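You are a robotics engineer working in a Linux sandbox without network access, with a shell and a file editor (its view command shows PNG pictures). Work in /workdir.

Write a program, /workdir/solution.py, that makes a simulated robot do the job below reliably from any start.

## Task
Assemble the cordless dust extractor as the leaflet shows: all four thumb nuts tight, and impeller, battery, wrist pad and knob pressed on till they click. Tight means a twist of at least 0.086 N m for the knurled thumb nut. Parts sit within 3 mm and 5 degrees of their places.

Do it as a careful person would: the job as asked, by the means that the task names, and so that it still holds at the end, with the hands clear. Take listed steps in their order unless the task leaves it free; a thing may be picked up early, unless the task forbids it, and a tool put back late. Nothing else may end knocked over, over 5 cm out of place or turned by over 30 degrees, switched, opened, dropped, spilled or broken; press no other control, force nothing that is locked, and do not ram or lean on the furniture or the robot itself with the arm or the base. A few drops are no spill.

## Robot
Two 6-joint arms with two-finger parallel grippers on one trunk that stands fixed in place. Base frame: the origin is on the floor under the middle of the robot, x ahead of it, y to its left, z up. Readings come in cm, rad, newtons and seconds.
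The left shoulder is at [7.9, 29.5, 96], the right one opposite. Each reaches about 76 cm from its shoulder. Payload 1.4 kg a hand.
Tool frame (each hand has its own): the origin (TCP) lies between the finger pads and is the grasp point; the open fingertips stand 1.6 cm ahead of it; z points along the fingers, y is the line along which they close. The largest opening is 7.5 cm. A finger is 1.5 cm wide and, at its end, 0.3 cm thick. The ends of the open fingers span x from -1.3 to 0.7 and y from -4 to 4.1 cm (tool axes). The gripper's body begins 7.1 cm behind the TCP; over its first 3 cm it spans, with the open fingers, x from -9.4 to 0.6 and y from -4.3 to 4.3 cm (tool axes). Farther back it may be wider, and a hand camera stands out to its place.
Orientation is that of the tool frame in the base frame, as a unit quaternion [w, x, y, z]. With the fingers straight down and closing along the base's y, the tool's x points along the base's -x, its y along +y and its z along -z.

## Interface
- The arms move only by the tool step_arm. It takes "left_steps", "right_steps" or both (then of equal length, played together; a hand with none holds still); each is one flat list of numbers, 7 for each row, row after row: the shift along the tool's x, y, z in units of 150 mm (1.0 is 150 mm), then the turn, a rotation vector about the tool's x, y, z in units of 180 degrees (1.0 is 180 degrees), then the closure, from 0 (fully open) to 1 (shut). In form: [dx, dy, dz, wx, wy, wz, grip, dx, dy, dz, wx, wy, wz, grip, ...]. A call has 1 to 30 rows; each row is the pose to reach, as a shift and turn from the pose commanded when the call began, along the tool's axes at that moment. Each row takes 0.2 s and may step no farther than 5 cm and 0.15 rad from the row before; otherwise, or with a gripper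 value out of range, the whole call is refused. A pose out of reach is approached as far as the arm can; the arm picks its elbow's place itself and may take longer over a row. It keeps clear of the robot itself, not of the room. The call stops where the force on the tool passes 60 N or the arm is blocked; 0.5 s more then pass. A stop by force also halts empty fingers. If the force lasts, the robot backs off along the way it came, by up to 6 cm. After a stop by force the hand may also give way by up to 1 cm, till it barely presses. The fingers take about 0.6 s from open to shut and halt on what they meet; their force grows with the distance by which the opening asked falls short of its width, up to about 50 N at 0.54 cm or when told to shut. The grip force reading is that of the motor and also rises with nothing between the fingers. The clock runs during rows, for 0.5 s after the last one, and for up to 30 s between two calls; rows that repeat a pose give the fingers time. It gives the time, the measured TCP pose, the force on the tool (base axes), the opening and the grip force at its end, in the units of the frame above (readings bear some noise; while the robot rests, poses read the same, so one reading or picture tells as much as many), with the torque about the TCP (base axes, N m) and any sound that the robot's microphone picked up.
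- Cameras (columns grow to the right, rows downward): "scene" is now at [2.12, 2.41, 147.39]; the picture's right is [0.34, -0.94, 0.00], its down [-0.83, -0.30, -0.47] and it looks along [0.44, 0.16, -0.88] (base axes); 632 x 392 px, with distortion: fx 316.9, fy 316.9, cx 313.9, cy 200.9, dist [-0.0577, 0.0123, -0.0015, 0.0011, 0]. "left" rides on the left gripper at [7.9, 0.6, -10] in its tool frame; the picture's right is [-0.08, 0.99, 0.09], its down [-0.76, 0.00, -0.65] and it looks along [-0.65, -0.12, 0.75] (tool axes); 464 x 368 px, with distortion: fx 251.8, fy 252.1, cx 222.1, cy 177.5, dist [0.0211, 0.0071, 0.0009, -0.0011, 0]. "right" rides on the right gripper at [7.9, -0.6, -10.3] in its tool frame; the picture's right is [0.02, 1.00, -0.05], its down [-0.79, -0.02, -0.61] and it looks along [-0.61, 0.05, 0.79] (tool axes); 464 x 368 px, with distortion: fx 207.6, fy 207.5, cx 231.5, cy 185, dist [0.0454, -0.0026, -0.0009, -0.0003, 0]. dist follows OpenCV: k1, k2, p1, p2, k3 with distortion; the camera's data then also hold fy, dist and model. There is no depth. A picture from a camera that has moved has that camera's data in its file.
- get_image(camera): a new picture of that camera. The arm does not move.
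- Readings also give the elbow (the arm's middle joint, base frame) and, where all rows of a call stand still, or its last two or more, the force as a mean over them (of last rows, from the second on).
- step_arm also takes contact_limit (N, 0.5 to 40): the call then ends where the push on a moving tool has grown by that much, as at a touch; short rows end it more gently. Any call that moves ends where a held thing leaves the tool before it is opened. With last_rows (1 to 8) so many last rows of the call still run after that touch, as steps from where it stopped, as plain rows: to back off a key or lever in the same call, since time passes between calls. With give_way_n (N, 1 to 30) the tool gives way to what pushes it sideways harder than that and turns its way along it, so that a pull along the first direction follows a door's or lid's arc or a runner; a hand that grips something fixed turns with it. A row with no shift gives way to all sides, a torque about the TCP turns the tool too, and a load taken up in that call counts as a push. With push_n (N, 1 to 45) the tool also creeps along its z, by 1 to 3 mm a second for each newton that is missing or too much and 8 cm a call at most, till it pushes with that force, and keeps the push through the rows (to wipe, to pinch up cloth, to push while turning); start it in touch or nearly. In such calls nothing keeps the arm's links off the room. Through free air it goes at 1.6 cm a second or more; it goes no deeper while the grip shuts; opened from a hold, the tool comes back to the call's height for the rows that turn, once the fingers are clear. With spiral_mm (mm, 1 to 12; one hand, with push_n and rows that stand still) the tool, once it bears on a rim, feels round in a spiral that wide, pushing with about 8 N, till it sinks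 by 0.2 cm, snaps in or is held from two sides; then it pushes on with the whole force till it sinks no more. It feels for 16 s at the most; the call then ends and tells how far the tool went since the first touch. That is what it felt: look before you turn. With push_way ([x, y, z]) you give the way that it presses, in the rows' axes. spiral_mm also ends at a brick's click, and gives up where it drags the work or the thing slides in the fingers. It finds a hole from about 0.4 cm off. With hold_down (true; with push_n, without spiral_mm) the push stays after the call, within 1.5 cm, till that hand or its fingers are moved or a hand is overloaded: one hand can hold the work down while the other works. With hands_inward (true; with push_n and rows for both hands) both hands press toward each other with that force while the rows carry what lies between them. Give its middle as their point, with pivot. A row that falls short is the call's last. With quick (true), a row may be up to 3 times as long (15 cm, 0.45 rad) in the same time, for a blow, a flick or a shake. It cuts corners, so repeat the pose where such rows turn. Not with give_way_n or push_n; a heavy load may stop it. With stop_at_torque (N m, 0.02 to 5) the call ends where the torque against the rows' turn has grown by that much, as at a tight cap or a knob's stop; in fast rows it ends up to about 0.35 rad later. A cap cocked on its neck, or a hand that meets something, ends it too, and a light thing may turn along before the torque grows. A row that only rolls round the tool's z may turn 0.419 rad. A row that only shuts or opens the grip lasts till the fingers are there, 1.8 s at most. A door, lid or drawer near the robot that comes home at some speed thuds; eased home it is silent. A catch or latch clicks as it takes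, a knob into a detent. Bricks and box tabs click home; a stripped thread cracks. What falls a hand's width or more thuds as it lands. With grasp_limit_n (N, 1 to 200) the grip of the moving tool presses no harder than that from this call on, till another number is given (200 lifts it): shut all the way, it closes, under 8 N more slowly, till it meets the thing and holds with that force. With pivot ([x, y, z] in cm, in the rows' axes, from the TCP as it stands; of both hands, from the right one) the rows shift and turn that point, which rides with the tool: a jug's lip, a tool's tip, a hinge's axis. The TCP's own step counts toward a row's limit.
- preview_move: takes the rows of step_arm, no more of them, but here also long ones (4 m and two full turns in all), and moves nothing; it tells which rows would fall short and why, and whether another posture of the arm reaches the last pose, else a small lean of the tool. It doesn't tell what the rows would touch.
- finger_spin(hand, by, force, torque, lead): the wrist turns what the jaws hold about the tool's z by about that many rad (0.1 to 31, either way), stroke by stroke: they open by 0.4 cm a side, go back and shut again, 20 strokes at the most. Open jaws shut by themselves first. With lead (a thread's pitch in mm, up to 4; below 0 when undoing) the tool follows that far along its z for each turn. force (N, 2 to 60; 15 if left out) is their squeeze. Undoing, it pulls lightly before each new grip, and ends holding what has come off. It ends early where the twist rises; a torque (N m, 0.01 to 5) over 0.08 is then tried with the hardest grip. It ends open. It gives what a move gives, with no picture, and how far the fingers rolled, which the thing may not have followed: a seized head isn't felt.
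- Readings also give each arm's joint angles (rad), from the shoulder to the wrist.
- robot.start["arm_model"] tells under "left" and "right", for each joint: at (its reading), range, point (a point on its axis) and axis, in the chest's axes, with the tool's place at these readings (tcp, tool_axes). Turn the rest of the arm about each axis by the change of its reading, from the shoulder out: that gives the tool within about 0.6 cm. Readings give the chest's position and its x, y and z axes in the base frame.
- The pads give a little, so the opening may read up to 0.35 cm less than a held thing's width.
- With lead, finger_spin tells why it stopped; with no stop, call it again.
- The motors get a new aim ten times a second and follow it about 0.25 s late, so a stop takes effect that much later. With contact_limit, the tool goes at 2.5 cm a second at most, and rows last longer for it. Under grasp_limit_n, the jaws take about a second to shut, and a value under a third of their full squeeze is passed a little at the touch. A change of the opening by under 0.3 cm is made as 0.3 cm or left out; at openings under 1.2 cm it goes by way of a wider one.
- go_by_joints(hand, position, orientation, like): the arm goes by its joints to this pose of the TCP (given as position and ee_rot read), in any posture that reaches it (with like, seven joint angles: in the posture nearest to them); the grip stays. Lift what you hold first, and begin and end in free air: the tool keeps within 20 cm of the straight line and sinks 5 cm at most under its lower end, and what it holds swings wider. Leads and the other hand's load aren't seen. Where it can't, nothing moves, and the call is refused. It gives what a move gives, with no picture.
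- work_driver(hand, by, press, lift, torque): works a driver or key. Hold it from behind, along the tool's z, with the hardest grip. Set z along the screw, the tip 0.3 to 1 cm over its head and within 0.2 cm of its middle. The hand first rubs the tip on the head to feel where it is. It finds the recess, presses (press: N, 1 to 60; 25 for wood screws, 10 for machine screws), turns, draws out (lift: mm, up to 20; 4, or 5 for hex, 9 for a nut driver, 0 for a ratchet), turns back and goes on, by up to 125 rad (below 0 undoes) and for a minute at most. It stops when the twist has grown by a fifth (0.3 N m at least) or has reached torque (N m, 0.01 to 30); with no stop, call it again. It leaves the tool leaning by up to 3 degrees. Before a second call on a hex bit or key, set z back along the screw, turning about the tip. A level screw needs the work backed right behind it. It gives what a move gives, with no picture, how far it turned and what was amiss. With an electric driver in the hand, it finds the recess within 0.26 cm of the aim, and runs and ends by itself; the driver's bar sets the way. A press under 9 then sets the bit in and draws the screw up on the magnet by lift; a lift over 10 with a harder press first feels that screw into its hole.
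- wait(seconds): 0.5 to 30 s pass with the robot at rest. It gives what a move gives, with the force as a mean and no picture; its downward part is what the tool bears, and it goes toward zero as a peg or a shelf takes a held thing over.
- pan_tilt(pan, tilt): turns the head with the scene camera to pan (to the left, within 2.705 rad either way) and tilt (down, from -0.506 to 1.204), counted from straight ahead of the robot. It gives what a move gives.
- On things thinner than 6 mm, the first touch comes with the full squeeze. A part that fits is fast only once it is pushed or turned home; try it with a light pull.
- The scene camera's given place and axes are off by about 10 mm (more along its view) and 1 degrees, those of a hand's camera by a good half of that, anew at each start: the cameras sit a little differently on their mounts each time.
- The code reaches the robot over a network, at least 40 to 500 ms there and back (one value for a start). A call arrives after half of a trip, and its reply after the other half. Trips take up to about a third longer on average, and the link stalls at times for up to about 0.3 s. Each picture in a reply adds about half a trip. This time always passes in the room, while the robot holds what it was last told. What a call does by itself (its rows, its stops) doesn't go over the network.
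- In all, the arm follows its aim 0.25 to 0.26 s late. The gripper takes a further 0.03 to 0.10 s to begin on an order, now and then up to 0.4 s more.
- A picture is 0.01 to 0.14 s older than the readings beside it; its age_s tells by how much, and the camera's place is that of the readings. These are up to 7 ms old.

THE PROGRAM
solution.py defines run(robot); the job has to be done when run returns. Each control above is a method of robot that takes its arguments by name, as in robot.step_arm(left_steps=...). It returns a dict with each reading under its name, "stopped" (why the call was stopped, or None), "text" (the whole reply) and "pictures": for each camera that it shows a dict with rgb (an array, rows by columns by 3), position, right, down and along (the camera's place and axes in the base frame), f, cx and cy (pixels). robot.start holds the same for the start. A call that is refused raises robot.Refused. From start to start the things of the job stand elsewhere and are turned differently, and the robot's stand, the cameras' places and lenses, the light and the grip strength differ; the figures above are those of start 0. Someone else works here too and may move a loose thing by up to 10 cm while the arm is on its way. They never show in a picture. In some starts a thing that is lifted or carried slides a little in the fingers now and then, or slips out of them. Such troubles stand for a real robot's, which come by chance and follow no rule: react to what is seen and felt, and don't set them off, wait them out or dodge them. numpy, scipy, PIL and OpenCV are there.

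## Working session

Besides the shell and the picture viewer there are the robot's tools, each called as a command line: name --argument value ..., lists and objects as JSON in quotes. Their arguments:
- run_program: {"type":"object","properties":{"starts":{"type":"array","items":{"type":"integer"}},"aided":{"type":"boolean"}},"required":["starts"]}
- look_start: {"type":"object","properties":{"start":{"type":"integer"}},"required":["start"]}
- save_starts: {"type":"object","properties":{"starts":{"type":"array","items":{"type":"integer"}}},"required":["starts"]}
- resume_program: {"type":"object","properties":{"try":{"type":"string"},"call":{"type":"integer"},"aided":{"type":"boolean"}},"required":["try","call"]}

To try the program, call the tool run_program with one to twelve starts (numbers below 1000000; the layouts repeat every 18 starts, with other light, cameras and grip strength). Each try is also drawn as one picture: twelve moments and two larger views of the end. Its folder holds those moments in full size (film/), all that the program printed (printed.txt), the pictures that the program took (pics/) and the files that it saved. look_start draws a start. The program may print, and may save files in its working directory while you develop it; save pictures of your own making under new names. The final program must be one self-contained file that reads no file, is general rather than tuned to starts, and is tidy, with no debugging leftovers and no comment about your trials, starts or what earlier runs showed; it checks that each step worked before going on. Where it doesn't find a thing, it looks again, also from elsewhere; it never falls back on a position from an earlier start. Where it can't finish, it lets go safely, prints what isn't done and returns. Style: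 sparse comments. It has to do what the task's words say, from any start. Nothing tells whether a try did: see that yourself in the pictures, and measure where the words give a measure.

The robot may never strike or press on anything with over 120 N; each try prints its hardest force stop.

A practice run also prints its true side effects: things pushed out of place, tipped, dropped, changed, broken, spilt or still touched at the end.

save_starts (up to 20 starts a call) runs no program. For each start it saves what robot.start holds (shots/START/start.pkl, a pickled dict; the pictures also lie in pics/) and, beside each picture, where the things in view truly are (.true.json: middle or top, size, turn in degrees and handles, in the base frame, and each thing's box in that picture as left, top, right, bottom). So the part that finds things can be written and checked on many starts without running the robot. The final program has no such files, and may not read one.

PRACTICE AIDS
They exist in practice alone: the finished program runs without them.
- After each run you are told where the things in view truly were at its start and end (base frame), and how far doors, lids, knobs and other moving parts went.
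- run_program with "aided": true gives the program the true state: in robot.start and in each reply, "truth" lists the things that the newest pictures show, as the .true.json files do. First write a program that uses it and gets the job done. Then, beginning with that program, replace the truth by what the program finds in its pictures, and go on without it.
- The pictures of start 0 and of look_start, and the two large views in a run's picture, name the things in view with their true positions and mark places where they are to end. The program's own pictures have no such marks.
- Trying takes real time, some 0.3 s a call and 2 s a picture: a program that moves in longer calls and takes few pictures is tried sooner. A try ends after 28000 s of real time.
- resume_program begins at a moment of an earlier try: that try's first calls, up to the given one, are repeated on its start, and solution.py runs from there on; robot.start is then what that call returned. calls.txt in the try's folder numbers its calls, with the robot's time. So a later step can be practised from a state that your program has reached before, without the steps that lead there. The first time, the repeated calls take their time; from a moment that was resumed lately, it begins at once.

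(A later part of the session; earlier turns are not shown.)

```bash
cd /workdir && cat src/f_room.py src/e_arm.py
```

```text
# ---------------------------------------------------------------- the room: what is where, and ways through it

TIPS = np.array([0, 0, 1.4])
PITCHES = np.arange(-35, 41, 5) * DEG


def grip_pose(point, yaw, pitch):
    """The tool pose with the fingertips down at point, the fingers pointing outward by pitch."""
    depth = max(0.6 * np.sin(pitch), -0.4 * np.sin(pitch)) + 0.45 * np.cos(pitch)
    return pose(rot_z(yaw) @ rot([0, -pitch, 0]) @ FINGERS_DOWN, point + depth * UP) @ shift(z=-1.15)


def above(T, rise):
    """A tool pose higher by rise, and a little farther out where it is close to the robot."""
    return shift(x=np.clip(19 - T[0, 3], 0, 1.5), z=rise) @ T


def lattice(*ranges):
    return np.array(list(itertools.product(*(np.linspace(*r) for r in ranges))))


@functools.lru_cache(64)
def finger_points(opening):
    rows = [(x, s * (opening / 2 + np.interp(z, (-7.1, -1.3, 1.6), (2.9, 0.76, 0.3)) * out), z)
            for z in np.linspace(1.6, -7.1, 12) for x in np.linspace(0.64, z - 1.9, round(4.2 - 0.7 * z))
            for s in (1, -1) for out in (0, 1)]
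    return np.array(rows)


# Balls (x, y, z, radius) that fill the gripper's body and its camera.
HAND = np.vstack([lattice((-8.4, -0.2, 5), (-3.2, 3.2, 4), (-6.6, -9.5, 2), (1.5, 1.5, 1)),
                  [(8.5, 0, -10.8, 2.3), (4, 0, -12.5, 2.5), (-4.4, 0, -13, 4), (-4.4, 0, -17, 4.5)]])
SIGHT = np.linspace((7.9, 0, -10, 0.3), (2.4, 0, -2.2, 0.5), 8)


def packed(boxes):
    """Boxes, given as pairs of a pose and a size as in Kind, made ready for box_distances."""
    return np.array([inv(T) for T, _ in boxes]), np.array([size for _, size in boxes], float)


def box_distances(boxes, points):
    frames, sizes = boxes
    x, y, z = (frames[:, :3, :3] @ points.T + frames[:, :3, 3:]).transpose(1, 0, 2)
    hx, hy, height, corner = sizes.T[..., None]
    x, y, up = abs(x) - (hx - corner), abs(y) - (hy - corner), abs(z - height / 2) - height / 2
    return outside(outside(x, y) - corner, up)


def outside(a, b):
    """The distance from a square corner, given those from its two sides."""
    return np.where((a > 0) & (b > 0), np.sqrt(a * a + b * b), np.maximum(a, b))


# The robot's own shelf and the feet of its arms, with the berth that it gives them.
OWN_BODY = packed([(shift(z=78.5), (15.9, 58, 5.5, 0)), *((shift(6, y, 84), (5.9, 5.9, 14, 5)) for y in (30, -30))])


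class Room:
    def __init__(self, robot):
        self.robot, self.sounds = robot, []
        self.arms = [Arm(robot, hand, self.sounds) for hand in ("left", "right")]
        self.things, self.board, self.chassis, self.active = [], None, None, None
        self.last_seen, self.spoiled = {}, []

    @property
    def level(self):
        return self.board.T[2, 3] + BOARD.size[2]

    @property
    def shelf(self):
        return Thing(SHELF, shift(*np.mean([arm.cal.x[:3] for arm in self.arms], 0) + 79 * UP))

    @property
    def clicked(self):
        heard = "".join(self.sounds)
        return max(heard.rfind("snap"), heard.rfind("click")) > heard.rfind("pop")

    def boxes(self, *skip):
        """The table, the board and what lies on them."""
        boxes = [(shift(z=self.board.T[2, 3] - 20), (200, 200, 20, 0))]
        for thing in (self.board, *self.things):
            if thing not in skip and thing.grip is None:
                boxes += [(thing.T @ shift(*at), size) for at, size in thing.kind.boxes or [((0, 0), thing.kind.size)]]
        return boxes

    def obstacles(self, arm, *skip):
        leaflet = self.board.T @ shift(x=17.5) @ pose(rot([0, 33 * DEG, 0])) @ shift(x=10), (10, 24, 32, 0)
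        other_hand = self.rest(-arm.side) @ shift(z=-30), (11, 7, 32, 0)
        return packed([*self.boxes(*skip), leaflet, (self.shelf.T, SHELF.size), other_hand])

    @staticmethod
    def clearance(arm, q, opening, boxes, landing=False):
        """Room left round the arm and its load. When landing, what lies lower than the fingertips is no matter to them."""
        T, (told, joints, _) = arm.cal.tool(q), chain(arm.side, q)
        balls, fingers = np.vstack([HAND, SIGHT]) if landing else HAND, finger_points(round(opening, 1))
        centres = np.vstack([apply(T, balls[:, :3]), np.linspace(joints[2], joints[3], 6)])
        room = (box_distances(boxes, centres) - np.r_[balls[:, 3], [5] * 6]).min()
        if told[0, 3] < 38:
            room = min(room, (box_distances(OWN_BODY, apply(told, HAND[:, :3])) - HAND[:, 3]).min(),
                       box_distances(OWN_BODY, apply(told, fingers)).min())
        points = apply(T, fingers)
        near = box_distances(boxes, T[None, :3, 3])[:, 0] < 20
        if landing:
            near &= boxes[0][:, 2] @ np.r_[points[points[:, 2].argmin()], 1] + 0.25 < boxes[1][:, 2]
        elif arm.held:
            hx, hy, height, _ = arm.held.kind.size
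            n = int(hx) + 2
            points = np.vstack([points, apply(T @ arm.held.grip, lattice((-hx, hx, n), (-hy, hy, n), (0, height, 2)))])
        return box_distances((boxes[0][near], boxes[1][near]), points).min(initial=room)

    def strain(self, arm, T, opening, boxes, rise, care=1.0, limit=np.inf):
        """How awkward it is to land the tool at T from rise above it; inf where it cannot be done or passes limit."""
        q = arm.cal.joints(T, 0.08 * care)
        if q is None:
            return np.inf
        strain = 0.1 / min(0.4, *(q - JOINT_LOW), *(JOINT_HIGH - q)) + 0.15 / (q[2] - 0.3) ** 2 + 0.15 * q[5] ** 2
        strain += (20 / norm((T[:3, 3] - shoulder(arm.side))[:2])) ** 2
        strain += 5 * sum(norm(gap(T, was)[:2]) < 2.5 and norm(gap(T, was)[3:]) < 0.4 for was in self.spoiled)
        high = arm.cal.joints(above(T, rise), 0.055 * care) if strain + 1 / 1.2 < limit else None
        if high is None:
            return np.inf
        room = self.clearance(arm, q, opening, boxes, True)
        if room > 0:
            room = min(room, self.clearance(arm, high, opening, boxes, True))
        return strain + 0.2 / (high[2] - 0.3) ** 2 + 1 / min(room, 1.2) if room > 0.12 * care ** 2 else np.inf

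    def lifted(self, arm, q, height):
        """Joint angles near q with the tool at least this high over the board."""
        T = arm.cal.tool(q)
        out = unit((T[:3, 3] - shoulder(arm.side)) * [1, 1, 0])
        for away, pitch in ((0, 0), (0, 0.15), (-3, 0.1), (3, 0.3), (0, 0.45), (6, 0.6), (9, 0.8)):
            step = np.r_[away * out + max(0, self.level + height - T[2, 3]) * UP, pitch * np.cross(out, UP)]
            raised = arm.cal.joints(nudge(T, step), 0.05)
            if raised is not None:
                return raised
        return q

    def travel(self, arm, T, opening=None):
        """Moves the tool to T through free air."""
        if arm is not self.active:
            self.park()
            self.active, arm.adrift = arm, True
        if arm.adrift:
            arm.resync()
        arm.bound_for, goal, boxes = T, arm.cal.joints(T, 0.02), self.obstacles(arm)
        if goal is None:
            raise Trouble("the place is out of reach")
        wide = arm.width if opening is None else max(arm.width, opening)
        ends = [(arm.cal.tool(q), self.clearance(arm, q, wide, boxes)) for q in (arm.q, goal)]

        def shortage(corners):
            worst = 0.0
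            for q in (q for a, b in zip(corners, corners[1:]) for q in arm.sweep(a, b, 2.0)[:-2]):
                at = arm.cal.tool(q)[:3, 3]
                wanted = min(3, *(room - 0.3 + 0.2 * norm(at - end[:3, 3]) for end, room in ends))
                worst = max(worst, wanted - self.clearance(arm, q, wide, boxes))
            return worst

        hub = arm.cal.joints(grip_pose(np.array([33, 18 * arm.side, self.level + 19]), -0.4 * arm.side, 0.3))
        routes = [[self.lifted(arm, arm.q, h), *via, self.lifted(arm, goal, h)]
                  for h, via in ((0, ()), (6, ()), (9, ()), (11, ()), (14, ()), (17, ()), (22, ()), (15, [hub]), (22, [hub]))]
        best = np.inf, None
        for route in routes:
            corners = [arm.q, *route, goal]
            best = min(best, (shortage(corners), corners), key=lambda option: option[0])
            if best[0] == 0:
                break
        short, corners = best
        say("travel", arm.hand, show(T), "short", short, "ends", ends[0][1], ends[1][1])  #dev
        if short > 2:
            raise Trouble("there is no free way")
        legs = [arm.sweep(a, b) for a, b in zip(corners, corners[1:]) if abs(a - b).max() > 0.002]
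        arm.follow([q for leg in legs for q in leg] or [goal], opening)

    @staticmethod
    def rest(side):
        return grip_pose(np.array([26, 48 * side, 96]), 0.6 * side, 0.1)

    def park(self):
        if self.active:
            self.travel(self.active, self.rest(self.active.side))
            self.active = None


# ---------------------------------------------------------------- one arm

class Trouble(Exception):
    """A step did not go as planned."""


class Arm:
    """Drives an arm by its joints, allowing for their friction and play. q is where the links stand."""

    PLAY = np.array([2.6, 1.0, 0.3, 0.8, 1.8, 2.0]) * 1e-3
    DRAG = np.array([8, 30, 15, 17, 18, 20]) * 1e-3
    STIFFNESS = np.array([80, 80, 80, 10, 10, 10.0])

    def __init__(self, robot, hand, sounds):
        self.robot, self.hand, self.side = robot, hand, 1 if hand == "left" else -1
        self.motor = read_joints(hand, self.side, robot.start)
        self.q, self.aim = self.motor.copy(), self.motor.copy()
        self.trail = np.outer([0, 1, -1], self.DRAG)
        self.stick = self.trail.copy()
        self.width = self.opening = robot.start[hand + "_grip_width"]
        self.first_view = View(robot.start["pictures"].get(hand) or robot.get_image(camera=hand)["pictures"][hand])
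        self.cal = Calibration(self.side, inv(forward(self.side, self.q)) @ self.first_view.given)
        self.held, self.sounds, self.adrift, self.twist, self.bound_for = None, sounds, False, 0.0, self.tool

    @property
    def tool(self):
        return self.cal.tool(self.q)

    def read(self, reply):
        self.reply = reply  #dev
        self.motor = read_joints(self.hand, self.side, reply)
        self.q = np.clip(self.q, self.motor - self.PLAY, self.motor + self.PLAY)
        self.width = reply[self.hand + "_grip_width"]
        self.twist = reply[self.hand + "_wrist_torque"][2]
        self.sounds.append(str(reply.get("heard", "")))
        why = reply["stopped"] or next((key for key in reply if "out of reach" in key), None)
        dev_reply(self, reply)  #dev
        if why:
            self.aim, self.adrift = self.motor.copy(), True
            raise Trouble(why)

    def resync(self):
        """After a stop, gives the robot an outright pose again for later rows to count from."""
        T = forward(self.side, self.motor)
        with contextlib.suppress(self.robot.Refused):
            reply = self.robot.go_by_joints(hand=self.hand, position=T[:3, 3].tolist(), orientation=to_quaternion(T[:3, :3]),
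                                            like=np.insert(self.motor, 2, 0).tolist())
            self.aim, self.adrift = self.motor.copy(), False
            self.read(reply)

    def play(self, aims, opening=None, **options):
        """Sends the motors through these aims."""
        self.opening = self.opening if opening is None else opening
        rows, last = [], self.aim
        for aim in aims:
            step = gap(forward(self.side, aim), forward(self.side, last))
            parts = int(max(norm(step[:3]) / 4.5, norm(step[3:]) / 0.14)) + 1
            rows += [last + (aim - last) * (k + 1) / parts for k in range(parts)]
            last = aim
        for first in range(0, len(rows), 30):
            origin, steps = inv(forward(self.side, self.aim)), []
            for self.aim in rows[first:first + 30]:
                T = origin @ forward(self.side, self.aim)
                steps += [*T[:3, 3] / 15, *rotvec(T[:3, :3]) / np.pi, np.clip(1 - self.opening / 7.5, 0, 1)]
            self.read(self.robot.step_arm(**{self.hand + "_steps": [float(x) for x in steps]}, **options))

    def ease(self, aim):
        """Nears an aim ever more slowly, so that the motors do not overshoot it."""
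        self.play([aim + (self.aim - aim) * left for left in (0.5, 0.25, 0.11, 0.04, 0)])

    def relax(self):
        """Lets a push die away."""
        self.play(np.linspace(self.aim, self.motor, 3 + int(abs(self.aim - self.motor).max() / 0.015))[1:])

    def follow(self, path, opening=None, extra=0.0):
        """Leads the links along a path of joint angles, each motor aiming ahead by its friction."""
        aims, way, turn, last = [], np.zeros(6, int), self.q.copy(), self.q.copy()
        for q in path:
            now = np.where(abs(q - last) > 0.0006, np.sign(q - last), way).astype(int)
            turn = np.where(now != way, last, turn)
            way, last = now, np.where((q - last) * now > 0, q, last)
            aims.append(q + way * self.PLAY + self.trail[way, range(6)])
        before = self.motor
        self.play(np.array(aims) + extra, opening)
        ran = (abs(last - turn) > 0.02) & (abs(self.motor - before) > 0.008)
        if not np.any(extra):
            self.q = np.where(ran, self.motor - way * self.PLAY, self.q)
            lag = way * np.clip(way * (self.aim - self.motor), 0.4 * self.DRAG, 1.8 * self.DRAG)
            self.trail[way, range(6)] += 0.5 * ran * (lag - self.trail[way, range(6)])

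    def sweep(self, q0, q1, pace=4.0):
        """Rows of an even joint move in steps of up to pace cm, easing off at the end."""
        poses = [forward(self.side, q0 + (q1 - q0) * k / 6) for k in range(7)]
        steps = np.array([gap(a, b) for a, b in zip(poses[1:], poses)])
        n = int(6 * max(norm(steps[:, :3], axis=1).max(), norm(steps[:, 3:], axis=1).max() * 31) / pace) + 1
        return [q0 + (q1 - q0) * k / n for k in (*range(1, n), n - 0.4, n - 0.1, n)]

    def line(self, T, pace=2.0):
        """Rows of a straight move of the tool, as far as it can go."""
        start, path = self.tool, []
        step = gap(T, start)
        n = int(max(norm(step[:3]), 31 * norm(step[3:])) / pace) + 1
        for k in (*range(1, n), n - 0.4, n - 0.1, n):
            q = self.cal.joints(nudge(start, step * k / n), 0.02)
            if q is None:
                break
            path.append(q)
        return path or [self.q]

    def glide(self, T, opening=None, pace=2.0):
        self.follow(self.line(T, pace), opening)

    def rise(self, height, opening=None, pace=2.0):
        self.glide(above(self.tool, height), opening, pace)

    def grip(self, opening, squeeze=200):
        self.play([self.motor] * (3 if opening else 7), opening, grasp_limit_n=float(squeeze))

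    def jacobian(self, point):
        return jacobian(self.side, self.q, apply(forward(self.side, self.q), point))

    def landing(self, goal, point):
        """For a tool point that is to land as at goal by a dip of the shoulder alone:
        the miss as things stand, and the joint steps that mend it."""
        tool = self.tool
        here = apply(tool, point)
        error = np.r_[apply(goal, point) - here, gap(goal, tool)[3:]]
        J = self.jacobian(point)
        weight = np.array([100, 100, 100, 50, 50, 150])
        steps = np.linalg.lstsq(np.vstack([J * weight[:, None], np.diag([100, 0, 1e5, 20, 20, 20])]),
                                np.r_[error * weight, np.zeros(6)], rcond=None)[0]
        return error - J[:, 1] * error[2] / J[2, 1], steps

    def height(self, goal, point):
        return (apply(self.tool, point) - apply(goal, point))[2]

    def raised(self, q, height):
        """Joint angles q with the shoulder alone lifting the tool by height."""
        return q + np.eye(6)[1] * height / jacobian(self.side, q)[2, 1]

    def undip(self, height):
        self.follow(self.sweep(self.q, self.raised(self.q, height), 1.0))

    def hover(self, goal, point, spare):
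        """Comes straight down to where a short dip leads to goal."""
        q = self.cal.joints(goal)
        if q is None:
            raise Trouble("the place is out of reach")
        arc = jacobian(self.side, q)[:3, 1]
        height = np.clip(0.45 * abs(arc[2]) / norm(arc[:2]), 0.45, 0.85) + spare
        start = self.cal.tool(self.raised(q, height))
        if self.height(goal, point) < 1.5:
            self.rise(2 - self.height(goal, point), pace=1.0)
        if norm(gap(start, self.tool)[:2]) > 0.4 or self.height(goal, point) > 3.5:
            self.glide(shift(z=min(self.height(goal, point), 2.8) - height) @ start, pace=1.0)
        self.glide(start, pace=0.7)
        if self.height(goal, point) > height + 0.45:
            self.dip(shift(z=height) @ goal, point)

    def trim(self, goal, point, tolerance):
        """Mends the landing with the joints that move in fine steps."""
        for attempt in range(6):
            miss, steps = self.landing(goal, point)
            say("   trim", showgap(miss), steps * 1e3)  #dev
            way = (np.sign(steps) * (abs(steps) > [0.0012, 9, 9, tolerance / 30, tolerance / 25, 0.007])).astype(int)
            near = norm(miss[:2]) < tolerance * (1 + 0.15 * attempt) and abs(miss[5]) < 0.009
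            if near or not way.any() or self.height(goal, point) < 0.2:
                return
            wanted = np.where(way, self.q + steps + way * self.PLAY, self.motor)
            self.ease(wanted + self.stick[way, range(6)])
            lead = way * (self.stick[way, range(6)] + 0.6 * (wanted - self.motor))
            self.stick[way, range(6)] = way * np.clip(lead, 0.4 * self.DRAG, 1.8 * self.DRAG)

    def bearing(self, force, point):
        """How far ahead the motors must aim for a tool point to bear with this force."""
        return self.jacobian(point)[:3].T @ force / 100 / self.STIFFNESS

    def dip(self, goal, point, force=0.0):
        """Lowers the shoulder alone till the tool point is at its goal, and bears on it."""
        step = self.bearing(-force * UP, point)[1] - self.height(goal, point) / self.jacobian(point)[2, 1]
        aims = np.tile(self.motor, (5, 1))
        aims[:, 1] = self.q[1] + self.PLAY[1] + self.trail[1, 1] + step * np.array([0.25, 0.5, 0.75, 1, 1])
        self.play(aims)

    def lower(self, T, point):
        self.follow(self.line(T, 0.4), extra=self.bearing(-2 * UP, point))

    def look(self):
        reply = self.robot.get_image(camera=self.hand)
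        self.sounds.append(str(reply.get("heard", "")))
        if "heard" in reply: say("  !! look", reply["heard"])  #dev
        view = View(reply["pictures"][self.hand])
        view.q, view.width = self.q.copy(), self.width
        self.place(view)  #dev
        dev_view(self, view, reply)  #dev
        return self.place(view)

    def foresee(self, q):
        """A stand-in for the view from joint angles q, good for telling what it would show."""
        view = copy.copy(self.first_view)
        view.q, view.width = q, self.width
        return self.place(view)

    def place(self, view):
        view.tool = self.cal.tool(view.q)
        view.T = view.tool @ self.cal.mount
        view.fingers = (finger_shape(round(view.width, 2)), view.tool)
        return view

    def learn_fingers(self, view):
        """Notes where the camera sees its own fingers."""
        camera, view.T = view.T, self.cal.mount
        shape, prior = view.fingers[0], spread(0.8, 0.8, 1, 1)
        if self.cal.finger_fits:
            fit = Fit(view, shape, np.eye(4), prior)
        else:
            fit = search(view, shape, [shift(z=z) for z in (-0.7, 0, 0.7)], prior, radius=30, reaches=(10, 7, 4, 3, 2))
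        if fit and fit.share > 0.5:
            cov = np.linalg.inv(fit.info / 10 + prior) + np.linalg.inv(spread(0.03, 0.03, 0.3, 0.3))
            self.cal.finger_fits.append((inv(view.T) @ fit.T, np.linalg.inv(cov)))
        view.T = camera
        return fit
```

```bash
cd /workdir && cat src/c_parts.py src/g_eyes.py
```

```text
# ---------------------------------------------------------------- the parts, each with its origin under its middle

FAN, BAY, SHAFT = (0.0, 2.6), (-2.0, -6.2), (4.6, -6.2)
DECK, PLATE, STUD_TOP, SHAFT_TOP = 1.4, 1.9, 5.95, 2.6
HOLES = [(x, y) for x in (-3.575, 3.575) for y in (-3.575, 3.575)]
STUDS = [(FAN[0] + x, FAN[1] + y) for x, y in HOLES]


def chassis_shape():
    plate = [oblong(half, half, z, FAN) for half, z in ((5.45, DECK), (5.45, 1.76), (5.33, PLATE))]
    shape = [block(6.7, 9.2, DECK - 0.01, DECK, "light", corner=0.8, step=0.35),
             block(6.6, 9.1, 0, DECK - 0.1, corner=0.8, step=1), Solid(np.vstack(plate), "dark", step=0.3)]
    for s in (1, -1):
        shape += [block(0.15, 2.2, DECK, 2.5, "dark", (BAY[0] + 3.65 * s, BAY[1])),
                  block(0.5, 0.3, DECK, DECK + 0.02, "brass", (-4.5, BAY[1] + 0.8 * s), marking=True)]
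        shape += [block(1.2, 0.15, DECK, 2.5, "dark", (BAY[0] + 2.6 * s, BAY[1] + 2.05 * t)) for t in (1, -1)]
    return shape + [drum(0.2, PLATE, STUD_TOP, at=at, n=6) for at in STUDS] + [drum(0.3, DECK, SHAFT_TOP, at=SHAFT, n=6)]


@functools.lru_cache(64)
def finger_shape(width):
    cuts = [[(x, y + width / 2, z) for x in xs for y in ys] for z, xs, ys in (
        (1.37, (-0.61, 0.64), (0, 0.276)), (-1.34, (-2.88, 0.65), (0.068, 0.758)), (-5.3, (-6.95, 0.666), (0.483, 2.41)))]
    shape = []
    for s in (1, -1):
        tip, knuckle, root = np.array(cuts) * [1, s, 1]
        shape += [Solid([*tip, *knuckle], "dark", step=0.15),
                  Solid([*knuckle, *root], "dark", keep=lambda x, y, z: (x > 0) & (z > -4.5) | (z > -2), step=0.15)]
    return shape + [block(5.2, 5.5, -10, -5.3, at=(-4.4, 0), step=5)]


def four_sides(half, length, thickness):
    """Half sizes and middles of the four sides of a square."""
    return [((thickness, length)[::s], (half * t, 0)[::s]) for s in (1, -1) for t in (1, -1)]


def frame_shape():
    shape = [block(4, 4, 0, 2.5, "dark", corner=0.48, marking=True, step=0.25), drum(1.57, 0, 0.3),
             spot(3.76, 2.5, "mirror", n=64, step=0.4), spot(3.76, 0.01, "light", n=64, step=0.4),
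             turned([(1.18, 0.75), (1.18, 1.56), (1.09, 1.65)], "orange")]
    for k in range(16):
        u = ring(1, 0, n=16)[[k - 1, k], :2]
        wall = np.vstack([u * 3.83, u * np.minimum(3.95 / abs(u).max(1), 5.4)[:, None]])
        shape.append(Solid([(*xy, z) for xy in wall for z in (0, 2.48)], step=3))
    return shape + [spot(0.24, 2.5, "dark", at) for at in HOLES]


def impeller_shape():
    blade = [(1.6, -0.58, 0.45), (1.6, 0.285, 1.63), *np.linspace((3.6, -0.3, 0.07), (3.6, 0.415, 1.6), 4)]
    blade = [(r * np.cos(a), r * np.sin(a), z + d) for r, a, z in blade for d in (-0.04, 0.04)]
    return [turned([(1.6, 0), (1.6, 1.74), (1.35, 1.94)], "teal"), drum(0.99, 1.94, 3.15, "teal", n=16),
            *(Solid(apply(spin(k * 2 * np.pi / 7), blade), "teal", step=0.25) for k in range(7))]


def nut_shape():
    return [drum(0.48, 0, 0.36, "brass", step=0.1), drum(0.87, 0.36, 1.28, "brass", keep=lambda x, y, z: z < 1.25, step=0.1),
            drum(0.84, 1.27, 1.28, "mirror"), spot(0.21, 1.28, "dark", n=32), spot(0.21, 0.01, "dark", n=24)]


def battery_shape():
    levels = [(3.4 - d, 1.81 - d, 0.49 - d, h) for d, z in ((0.42, 0), (0.12, 0.12), (0, 0.42)) for h in (z, 1.9 - z)]
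    return [rounded(levels, "blue"), patch(2.5, 1.31, 1.9, "light")]


def pad_shape():
    cushion = [(4.01, 2.39, 1.2, 2.27), (4.01, 2.39, 1.2, 2.85), (3.92, 2.29, 1.2, 3), (3.66, 2.02, 1.2, 3.3), (2.6, 1.3, 1, 3.5)]
    return [block(4.15, 2.54, 0, 2.27, "light", corner=0.4), rounded(cushion, "pink")]


def hood_shape():
    return [block(5.8, 5.8, 0, 8.4, "white", corner=0.5, marking=True, step=0.3), patch(5.5, 5.5, 8.4, "dark", corner=0.2, step=0.3),
            *(block(*half, 0, 8.38, at=at, step=1) for half, at in four_sides(5.66, 5.58, 0.12)),
            *(block(*half, 6.76, 7.23, "pink", at, marking=True, step=0.5) for half, at in four_sides(5.8, 5.2, 0.005))]


def filter_shape():
    return [block(5.4, 5.4, 0, 0.9, "sky", corner=0.35, step=0.3), block(0.4, 2, 0.9, 2.1, "sky", marking=True),
            block(0.35, 1.9, 0.9, 2.05, step=1), *(patch(2.3, 5, 0.9, "paper", (x, 0), step=0.35) for x in (2.7, -2.7))]


def grille_shape():
    def off_spokes(x, y, z):
        return np.minimum(abs(x), abs(y)) > 0.45
    rings = ((5, "dark"), (4.63, "light"), (4.31, "dark"), (3.18, "light"), (2.86, "dark"))
    return [block(5.8, 5.8, 0.74, 0.75, "mirror", corner=0.5, step=0.3),
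            drum(1.16, 0.75, 2.03, "dark", keep=lambda x, y, z: abs(z - 1.35) < 0.5, step=0.07),
            *(patch(half, half, 0.75, paint, keep=off_spokes, step=0.7) for half, paint in rings)]


@dataclasses.dataclass(frozen=True)
class Hold:
    """The fingers come down with slack to spare, their tips at (x, y) and facing yaw, and close across width.
    One that stays lift above the usual height is a makeshift, only good for moving a thing out of a corner."""
    width: float
    x: float = 0.0
    y: float = 0.0
    yaw: float = 0.0
    slack: float = 1.4
    cost: float = 0.0
    lift: float = 0.0
    lean: float = 0.0
    give: float = 0.0

    @property
    def opening(self):
        return self.width + self.slack

    @property
    def letting_go(self):
        return self.width + min(self.slack, 0.8)

    def pose(self, floor, pitch):
        height = floor + self.lift + abs(np.sin(self.lean)) * self.opening / 2
        return pose(rot_z(self.yaw) @ rot([self.lean, 0, 0]), (self.x, self.y, height)) @ grip_pose(np.zeros(3), 0, pitch)


@dataclasses.dataclass(eq=False)
class Kind:
    """size: half length, half width, height, corner radius. fold: how many ways round it fits.
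    floor: how high the fingertips hold it. give: how much narrower it may read in the grip."""
    name: str
    shape: list
    size: tuple
    holds: tuple = ()
    fold: int = 24
    floor: float = 0.0
    squeeze: float = 30.0
    give: float = 0.35
    boxes: tuple = ()
    count: int = 1

    @property
    def small(self):
        return self.size[0] < 2

    @property
    def headroom(self):
        return self.size[2] - self.floor + 1.5

    def turns(self):
        return np.array([spin(2 * np.pi * k / self.fold) for k in range(self.fold)])


def round_holds(width):
    makeshifts = (Hold(width, x, 0.3 * lean, slack=0.7, cost=2 + 5 * abs(lean), lift=0.35 - 0.75 * abs(lean), lean=lean)
                  for x, lean in ((0, 0), (-0.4, 0), (-0.3, 0.2), (-0.3, -0.2), (-0.2, 0.4), (-0.2, -0.4)))
    return Hold(width), Hold(width, slack=0.7, cost=1), Hold(width, -0.4, slack=0.8, cost=2), *makeshifts


def hub_holds(width):
    return tuple(Hold(width, yaw=k * 15 * DEG) for k in range(6))


CHASSIS = Kind("chassis", chassis_shape(), (6.7, 9.2, 6, 0.8), fold=1, boxes=(
    ((0, 0), (6.7, 9.2, DECK, 0.8)), (FAN, (5.45, 5.45, PLATE, 0)), (SHAFT, (0.4, 0.4, SHAFT_TOP, 0.4)),
    *(((BAY[0] + x, BAY[1]), (0.15, 2.2, 2.5, 0)) for x in (-3.65, 3.65)), *((at, (0.2, 0.2, STUD_TOP, 0.2)) for at in STUDS)))
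STUD = Kind("stud", [], (0.2, 0.2, STUD_TOP, 0.2), (Hold(0.4, slack=2),), floor=3.8, squeeze=25)
DAMPER = Kind("damper", [turned([(0.6, 0.03), (0.7, 0.13), (0.7, 0.9), (0.6, 1)], "orange"), spot(0.23, 0.97, "dark", n=32)],
              (0.7, 0.7, 1, 0.7), round_holds(1.4), squeeze=13, give=0.8, count=4)
NUT = Kind("thumb nut", nut_shape(), (0.88, 0.88, 1.3, 0.88), round_holds(1.75), squeeze=20, count=4)
KNOB = Kind("knob", [turned([(1.09, 0), (1.08, 1.36), (0.96, 1.48)], "dark"), spot(0.76, 1.48, "light", n=32)],
            (1.1, 1.1, 1.5, 1.1), round_holds(2.15))
FRAME = Kind("fan frame", frame_shape(), (4, 4, 2.5, 0.5), hub_holds(2.36), 4, floor=0.45, squeeze=40)
IMPELLER = Kind("impeller", impeller_shape(), (3.6, 3.6, 3.2, 3.6), (Hold(2.0),), floor=2.1, squeeze=45,
                boxes=(((0, 0), (3.6, 3.6, 1.7, 3.6)), ((0, 0), (1.3, 1.3, 3.2, 1.3))))
BATTERY = Kind("battery", battery_shape(), (3.45, 1.85, 1.9, 0.5),
               (Hold(3.7), Hold(3.7, slack=0.7, cost=1), Hold(6.85, yaw=np.pi / 2, slack=0.65, cost=2)), 2, floor=0.6)
PAD = Kind("wrist pad", pad_shape(), (4.15, 2.55, 3.5, 0.4), (Hold(5.1), Hold(5.1, slack=0.7, cost=1)), 2, floor=0.9)
HOOD = Kind("hood", hood_shape(), (5.8, 5.8, 8.4, 0.5),
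            tuple(Hold(0.3, x, y) for x in (0, -2.5) for y in (5.65, -5.65)), 4, floor=6.7, squeeze=45,
            boxes=tuple((at, (*half, 8.4, 0)) for half, at in four_sides(5.65, 5.8, 0.15)))
FILTER = Kind("filter", filter_shape(), (5.4, 5.4, 2.2, 0.3), (Hold(0.8, yaw=np.pi / 2), Hold(4.0, slack=1, cost=2)), 2, floor=1.1,
              boxes=(((0, 0), (5.4, 5.4, 0.9, 0.3)), ((0, 0), (0.4, 2, 2.2, 0))))
GRILLE = Kind("grille", grille_shape(), (5.8, 5.8, 2.1, 0.5), hub_holds(2.3), 4, floor=0.9,
              boxes=(((0, 0), (5.8, 5.8, 0.75, 0.5)), ((0, 0), (1.2, 1.2, 2.1, 1.2))))
PEGS = [(-3.3, -17.5), *((-9.8, 12.8 + 4.57 * k) for k in range(4)), *((-9.4, -12.65 - 5.03 * k) for k in range(4))]
BOARD = Kind("board", [patch(14.36, 38.88, 0.9, "blue", step=0.5)], (14.5, 39, 0.9, 0), fold=2, boxes=(
    ((0, 0), (14.5, 39, 0.9, 0)), ((-1.3, 17), (1.3, 1.3, 1.3, 1.3)), *((at, (0.25, 0.25, 1.7, 0.25)) for at in PEGS)))
SHELF = Kind("robot's shelf", [block(16.4, 58, 0, 6.8, step=50)], (16.2, 58, 6.6, 0))


@dataclasses.dataclass(eq=False)
class Thing:
    """T is where it lies, as seen from eye. Held by hold, it has the pose grip in the tool; fitted, seat on the chassis."""
    kind: Kind
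    T: np.ndarray
    eye: np.ndarray = None
    hold: Hold = None
    grip: np.ndarray = None
    seat: np.ndarray = None
    tries: int = 0
    turned: float = 0.0
    drag: float = 0.15

    @property
    def body(self):
        return self.kind.shape, self.T

    @property
    def middle(self):
        return apply(self.T, [0, 0, self.kind.size[2] / 2])

    def fills(self, width):
        return max(self.hold.width - self.hold.give - self.kind.give, 0.08) < width < self.hold.width + 0.3


# ---------------------------------------------------------------- finding things

TABLE_HEIGHT = 74.5
SHARP_RANGE = 36
TIPPED = lattice((33 * DEG, 90 * DEG, 2), (0, 345 * DEG, 24))
SPECKS = (((1, 0, -1), (DAMPER, NUT)), ((0.25, 0.25, 0), (NUT,)), ((-0.17, -0.17, -0.17), (KNOB,)))


def flat(T):
    return pose(rot_z(yaw_of(T)), T[:3, 3])


def slide_to(T, z, eye):
    """T moved along the line of sight to the height z."""
    ray = T[:3, 3] - eye
    return shift(*ray * (z - T[2, 3]) / ray[2]) @ T


def find_board(view):
    """The best fit of the board to the bluish patches of a picture."""
    grid = lattice((5, 105, 201), (-75, 75, 301), (TABLE_HEIGHT, TABLE_HEIGHT, 1)).reshape(201, 301, 3)
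    colour = cv2.blur(view.sample(view.project(grid)), (3, 3))
    blue = (colour[..., 2] - colour[..., 0]) / (colour.sum(2) + 60)
    guesses = []
    for share in (88, 90, 92):
        mask = cv2.morphologyEx(np.uint8(blue > np.percentile(blue, share)), cv2.MORPH_OPEN, np.ones((3, 3)))
        _, labels, stats, _ = cv2.connectedComponentsWithStats(mask)
        middle, (a, b), angle = cv2.minAreaRect(np.float32(grid[labels == 1 + stats[1:, 4].argmax()][:, :2]))
        yaw = wrap((angle + 90 * (a > b)) * DEG, np.pi)
        guesses += [pose(rot_z(yaw + k * 1.5 * DEG), (*middle, TABLE_HEIGHT + z)) for k in range(-2, 3) for z in (-2, 0, 2)]
    return search(view, BOARD.shape, guesses, spread(2, 1, 0.5, 3), radius=40, tries=5)


def tipped(kind, tilt, yaw):
    """The pose of a small part that rests at the origin with its top tipped toward yaw."""
    radius, half = kind.size[0], kind.size[2] / 2
    height = max(half * abs(np.cos(tilt)) + 0.55 * radius * np.sin(tilt), radius * np.sin(tilt))
    return shift(z=height) @ spin(yaw) @ pose(rot([0, tilt, 0])) @ shift(z=-half)


def foot_of(kind, T):
    """The point on the ground under a small part."""
    middle = [0, 0, kind.size[2] / 2]
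    return apply(T, middle) - apply(tipped(kind, tilt_of(T), 0), middle)


def resting(kind, T, eye, board, margin):
    """The poses in which a large part seen at T can rest: on the board, on the table, or across the board's edge."""
    table, step, poses = board[2, 3], BOARD.size[2], []
    for z in (step, 0, step / 2):
        here = slide_to(flat(T), table + z, eye)
        local = apply(inv(board), here[:3, 3])[:2]
        beyond = abs(local) - BOARD.size[:2]
        side = beyond.argmax()
        out, beyond = board[:3, side] * np.sign(local[side]), beyond[side]
        half = abs(out @ here[:3, :2]) @ np.subtract(kind.size[:2], kind.size[3]) + kind.size[3]
        if z == step and beyond < margin or z == 0 and beyond > half - margin:
            poses.append(here)
        elif z == step / 2 and -margin < beyond < half + margin:
            tilt = step / (beyond + half)
            poses.append(nudge(slide_to(here, table + half * tilt, eye), np.r_[0, 0, 0, tilt * np.cross(UP, out)]))
    return poses


def perches(point, eye, boxes, margin):
    """Where the line of sight through a point meets the top of a box with room for a small part, the likeliest first."""
    frames, sizes = boxes
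    broad = np.flatnonzero(sizes[:, :2].min(1) > 1.5)
    up, ray = frames[broad, 2], point - eye
    points = eye + np.outer((sizes[broad, 2] - up[:, :3] @ eye - up[:, 3]) / (up[:, :3] @ ray), ray)
    doubt = np.maximum(box_distances(boxes, points)[broad].diagonal(), 0.5 - box_distances(boxes, points + 0.6 * UP).min(0))
    return sorted(points[doubt < doubt.min() + margin], key=lambda p: -p[2]) if doubt.min() < 0.29 else []


def perched(kind, T, eye, boxes, margin):
    """The poses in which a small part seen at T can rest."""
    foot = foot_of(kind, T)
    return [shift(*point - foot) @ T for point in perches(foot, eye, boxes, margin)]


def specks(view, board, mix, dark):
    """Points where something of a small part's size stands out in a mix of R, G and B."""
    grid = apply(board, lattice((-25, 17, 169), (-55, 55, 441), (1.2, 1.2, 1))).reshape(169, 441, 3)
    pixels = view.project(grid)
    level = cv2.GaussianBlur(np.log(np.maximum(view.sample(pixels), 0) + 15) @ np.float32(mix), (0, 0), 0.8)
    for operation, size in ((cv2.MORPH_CLOSE, 7 if dark else 5), (cv2.MORPH_TOPHAT, 15), (cv2.MORPH_OPEN, 5 if sum(mix) else 3)):
        level = cv2.morphologyEx(level, operation, cv2.getStructuringElement(cv2.MORPH_ELLIPSE, (size, size)))
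    level = cv2.GaussianBlur(level, (0, 0), 1.5)
    peaks = (level == cv2.dilate(level, np.ones((7, 7)))) & (level > 0.15) & view.inside(pixels, 10)
    return zip(level[peaks], grid[peaks])


class Eyes(Room):
    def in_the_way(self, view, near, *skip):
        return [view.fingers, self.shelf.body] + [t.body for t in self.things if t not in skip and norm(t.T[:3, 3] - near) < 20]

    def loose(self, kind):
        return [thing for thing in self.things if thing.kind is kind and thing.seat is None]

    def missing(self, kind):
        return sum(thing.kind is kind for thing in self.things) < kind.count

    def vacant(self, point, anywhere=False):
        """Whether a part that is not yet known could lie at this point; with anywhere, also on top of a large one."""
        x, y, _ = apply(inv(self.board.T), point)
        taken = [(pose(rot_z(yaw_of(t.T)), t.middle - 15 * UP), (*t.kind.size[:2], 30, t.kind.size[3]))
                 for t in self.things if t.kind.small or not anywhere]
        return -24 < x < 16.5 and abs(y) < 55 and not (taken and box_distances(packed(taken), point[None]).min() < 0.5)

    def find_large(self, view, kind, places):
        """The best fit of a large part within some 7 cm of any of the places, or None."""
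        period = 2 * np.pi / (7 if kind is IMPELLER else kind.fold)
        eye, found, fits, tried = view.T[:3, 3], [], [], []
        for place, yaw in itertools.product(places, np.linspace(0, period, round(period / 0.2), endpoint=False)):
            if view.inside(view.project(place), -30):
                scale = view.focal[0] / norm(place - eye)
                found += match(view, kind.shape, pose(rot_z(yaw), place), [view.fingers], 7.5 * scale, 1.2 if scale < 6 else 2, 2)
        for _, T in sorted(found, key=lambda m: -m[0]):
            at = slide_to(T, self.level, eye)[:3, 3]
            if len(tried) < 10 and sum(norm(at - p) < 3 for p in tried) < 3 and self.vacant(at) and view.inside(view.project(at)):
                tried.append(at)
                fits += [Fit(view, kind.shape, rest, spread(1, 0.1, 0.5, 6), self.in_the_way(view, at), (5, 3, 2, 2))
                         for rest in resting(kind, T, eye, self.board.T, 0.8)]
        fit = max(fits, key=merit, default=None)
        say("  large", view.n, kind.name, fit and (round(fit.share, 2), int(fit.count), show(fit.T))); dev_fit(view, kind, fit)  #dev
        return fit if fit and fit.share > 0.6 and fit.count > 30 else None

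    def shows(self, view, point):
        eye = view.T[:3, 3]
        reach = first_hit(eye, unit(point + ring(0.6, 0, n=4) - eye), self.in_the_way(view, point))[0]
        return view.inside(view.project(point), 12) and reach.min() > norm(point - eye) - 1.5

    def leads(self, view, kinds, anywhere=False):
        """Points of a view that may be unknown small parts, the plainest first, each with the kinds it may be."""
        boxes = packed(self.boxes())
        found = [(strength, point, [kind for kind in kinds if kind in suits])
                 for mix, suits in SPECKS if set(kinds) & set(suits)
                 for strength, point in specks(view, self.board.T, mix, KNOB in suits)]
        for _, point, may_be in sorted(found, key=lambda lead: -lead[0]):
            for foot in perches(point - 0.6 * UP, view.T[:3, 3] - 0.6 * UP, boxes, 0.1)[:1] or [point - 0.6 * UP]:
                if self.vacant(foot, anywhere) and self.shows(view, foot + 0.6 * UP):
                    yield foot + 0.6 * UP, may_be

    @staticmethod
    def vote(kind, point, views, attitude, boxes):
        """How well a small part in an attitude (tilt, yaw) explains the views near a point: score, outline share, thing."""
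        T, scores, fits = shift(*point - 0.6 * UP) @ tipped(kind, *attitude), [], []
        for view in views:
            radius = 1.2 * view.focal[0] / ((point - view.T[:3, 3]) @ view.T[:3, 2])
            for score, at in match(view, kind.shape, T, [view.fingers], radius, 1.0, 1):
                for rest in perched(kind, at, view.T[:3, 3], boxes, 0.1)[:1]:
                    scores.append(score)
                    fits.append(Fit(view, kind.shape, rest, spread(1, 0.03, 0.3, 3), [view.fingers], (2, 2)))
        if 2 * len(fits) < max(len(views), 1):
            return 0, 0, None
        share, best = np.mean([fit.share for fit in fits]), max(fits, key=merit)
        T = min(perched(kind, best.T, best.eye, boxes, 0.2), default=best.T,
                key=lambda at: sum(off_line(at[:3, 3], fit.eye, fit.T[:3, 3]) for fit in fits if fit is not best))
        return np.mean(scores) * share ** 2 * (0.87 if attitude[0] else 1), share, Thing(kind, T, best.eye)

    def identify(self, kinds, point, views):
        """The best vote for a small part at a point, by the nearest views."""
        boxes = packed(self.boxes())
        near = sorted((v for v in views if self.shows(v, point) and norm(point - v.T[:3, 3]) < SHARP_RANGE),
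                      key=lambda v: norm(point - v.T[:3, 3]))[:3]
        votes = [self.vote(kind, point, near, (tilt, 0), boxes) for kind in kinds for tilt in (0, np.pi)[:1 + (kind is not DAMPER)]]
        if 0.3 < max(vote[1] for vote in votes) < 0.88:
            votes += [self.vote(kind, point, near, at, boxes) for kind in kinds for at in TIPPED[24 * (kind is not NUT):]]
        return max(votes, key=lambda vote: vote[0])

    def find_small(self, views, kinds, anywhere=False):
        """Adds the small parts of these kinds that the views show and that are not yet known."""
        votes, tried = [], []
        for view in views[::-1]:
            for point, may_be in self.leads(view, kinds, anywhere):
                may_be = [kind for kind in may_be if not any(kind is was and norm(point - at) < 1.2 for at, was in tried)]
                if may_be and norm(point - view.T[:3, 3]) < SHARP_RANGE:
                    tried += [(point, kind) for kind in may_be]
                    votes.append(self.identify(may_be, point, views))
        for score, share, thing in sorted((vote for vote in votes if vote[1] > 0.7), key=lambda vote: -vote[0]):
            say("  small", thing.kind.name, score, share, show(thing.T), self.vacant(thing.middle, anywhere)); DEV.setdefault("cand", []).append((score, share, thing.T, thing.kind, self.vacant(thing.middle, anywhere)))  #dev
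            likely = self.vacant(thing.middle) and tilt_of(thing.T) < 0.3
            if score > (0.4 if not self.missing(thing.kind) else 0.17 if likely else 0.23) and self.vacant(thing.middle, anywhere):
                self.things.append(thing)

    def find(self, views, kind, anywhere=False):
        if kind.small:
            self.find_small(views, [kind], anywhere)
            return
        places = apply(self.board.T, lattice((-15, 11, 3), (-40, 40, 7), (BOARD.size[2], BOARD.size[2], 1)))
        fit = max(filter(None, (self.find_large(view, kind, places) for view in views)), key=merit, default=None)
        if fit:
            self.things.append(Thing(kind, fit.T, fit.eye))

    def seek(self, kind, last_seen=None):
        """Looks about for a missing part: where it was last seen, from the head, and all over the table."""
        def pictures():
            if last_seen is not None and kind.small:
                yield self.glance(last_seen)
            view = self.overview()
            yield [view]
            points = [point for point, _ in itertools.islice(self.leads(view, [kind]), 5)]
            yield from map(self.glance, points if kind.small or last_seen is None else [last_seen])
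            if not self.loose(kind):
                points = apply(self.board.T, lattice((-16, 10, 3), (-40, 40, 5), (1.5, 1.5, 1)))
                yield from map(self.glance, sorted(points, key=lambda p: -p[1] if last_seen is None else norm(p - last_seen)))

        say("SEEK", kind.name, last_seen); DEV["tag"] = "seek " + kind.name  #dev
        for views in pictures():
            self.find(views, kind, last_seen is not None)
            if not self.missing(kind):
                return

    def overview(self, pan=0.0):
        """A picture from the head, its camera set right by the board."""
        self.park()
        self.robot.pan_tilt(pan=pan, tilt=1.1)
        reply = self.robot.get_image(camera="scene")
        view = View(reply["pictures"]["scene"])
        fit = find_board(view)
        if not fit or fit.share < 0.45:
            raise Trouble("the board is not in sight")
        if self.board is None:
            upright = nudge(view.T, np.r_[0, 0, 0, np.cross(fit.T[:3, 2], UP)]) @ inv(view.T)
            self.board = Thing(BOARD, flat(upright @ fit.T))
        view.T = self.board.T @ inv(fit.T) @ view.T
        dev_view(None, view, reply)  #dev
        return view

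    def look(self, arm):
        view = arm.look()
        if arm.held:
            arm.held.T = view.tool @ arm.held.grip
        return view

    def peer(self, arm, point, distance, slants, opening=None):
        """A picture of a point from the first slant (yaw, pitch, lean in degrees) that can be had, or None."""
        boxes = self.obstacles(arm)
        for yaw, pitch, lean in np.array(slants) * DEG:
            T = pose(rot_z(heading(arm.side, point) + yaw) @ rot([0, -pitch, 0]) @ rot([lean, 0, 0]) @ FINGERS_DOWN)
            T = shift(*point - apply(T @ arm.cal.mount, [0, -0.15 * distance, distance])) @ T
            T = shift(z=max(0, self.level + 12 - T[2, 3])) @ T
            q, sight = arm.cal.joints(T, 0.06), np.linspace(point, (T @ arm.cal.mount)[:3, 3], 10)[3:]
            if q is not None and self.clearance(arm, q, 7.5, boxes) > 2 and box_distances(boxes, sight).min() > 0.5:
                with contextlib.suppress(Trouble):
                    self.travel(arm, T, opening)
                    return self.look(arm)
        return None

    def glance(self, point):
        """Pictures of a point from two sides, by the handier arm."""
        tilts = sorted(itertools.product((10, -10, 30, -30, 50, 70), (0, 20, -20, 40, -40)), key=norm)
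        for arm in sorted(self.arms, key=lambda arm: norm(point - shoulder(arm.side)) - 15 * (arm is self.active)):
            looks = (self.peer(arm, point, 22, [(yaw, *tilt) for tilt in tilts], 1.6) for yaw in (-45, 45, 0))
            views = list(itertools.islice(filter(None, looks), 2))
            if views:
                return views
        return []

    def learn_chassis(self, arm, view):
        known, rough = self.chassis.T, len(arm.cal.sightings) < 3
        guesses = [known @ shift(z=z) @ spin(a * DEG) for z, a in lattice((-3, 3, 5), (-5, 5, 3))] if rough else [known]
        arm.place(view)
        fit = search(view, CHASSIS.shape, guesses, spread(2, 2, 4, 5), [view.fingers], 65 if rough else 25, 5, (9, 6, 4, 3, 2))
        say("cal", view.n, fit and (round(float(fit.share), 2), int(fit.count), showgap(gap(fit.T, known)))); dev_fit(view, CHASSIS, fit)  #dev
        if not fit or fit.share < 0.7:
            return False
        arm.cal.add(view.q, view, fit, known)
        arm.cal.solve()
        return True

    def calibrate(self, arm):
        """Looks at the chassis from several sides to learn how the arm and its camera truly stand."""
        views, missed = [], []
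        DEV["tag"] = "cal"  #dev
        for yaw, pitch, lean, opening in ((0, 0, 0, 7.5), (-35, 10, 0, 3), (-80, 15, 20, 2), (0, 25, 0, 1.6),
                                          (80, 15, -20, 2.5), (35, 10, 0, 3.5), (0, -15, 0, 5)):
            slants = [(yaw, pitch, lean), (yaw * 0.8, pitch + 10, lean * 1.3), (yaw * 0.7, pitch + 20, lean * 1.3), (yaw, pitch - 15, 0)]
            view = self.peer(arm, apply(self.chassis.T, [0, 0, DECK]), 25, slants, opening)
            if view:
                views.append(view)
                arm.learn_fingers(view)
                arm.cal.solve()
                if not self.learn_chassis(arm, view):
                    missed.append(view)
        for view in missed:
            self.learn_chassis(arm, view)
        say(arm.cal.x[:3], arm.cal.x[3:18] * 1e3, arm.cal.x[18:21], arm.cal.x[21:] * 1e3)  #dev
        if len(arm.cal.sightings) < 3:
            raise Trouble(f"the {arm.hand} hand cannot see the chassis")
        return [arm.place(view) for view in views]
```

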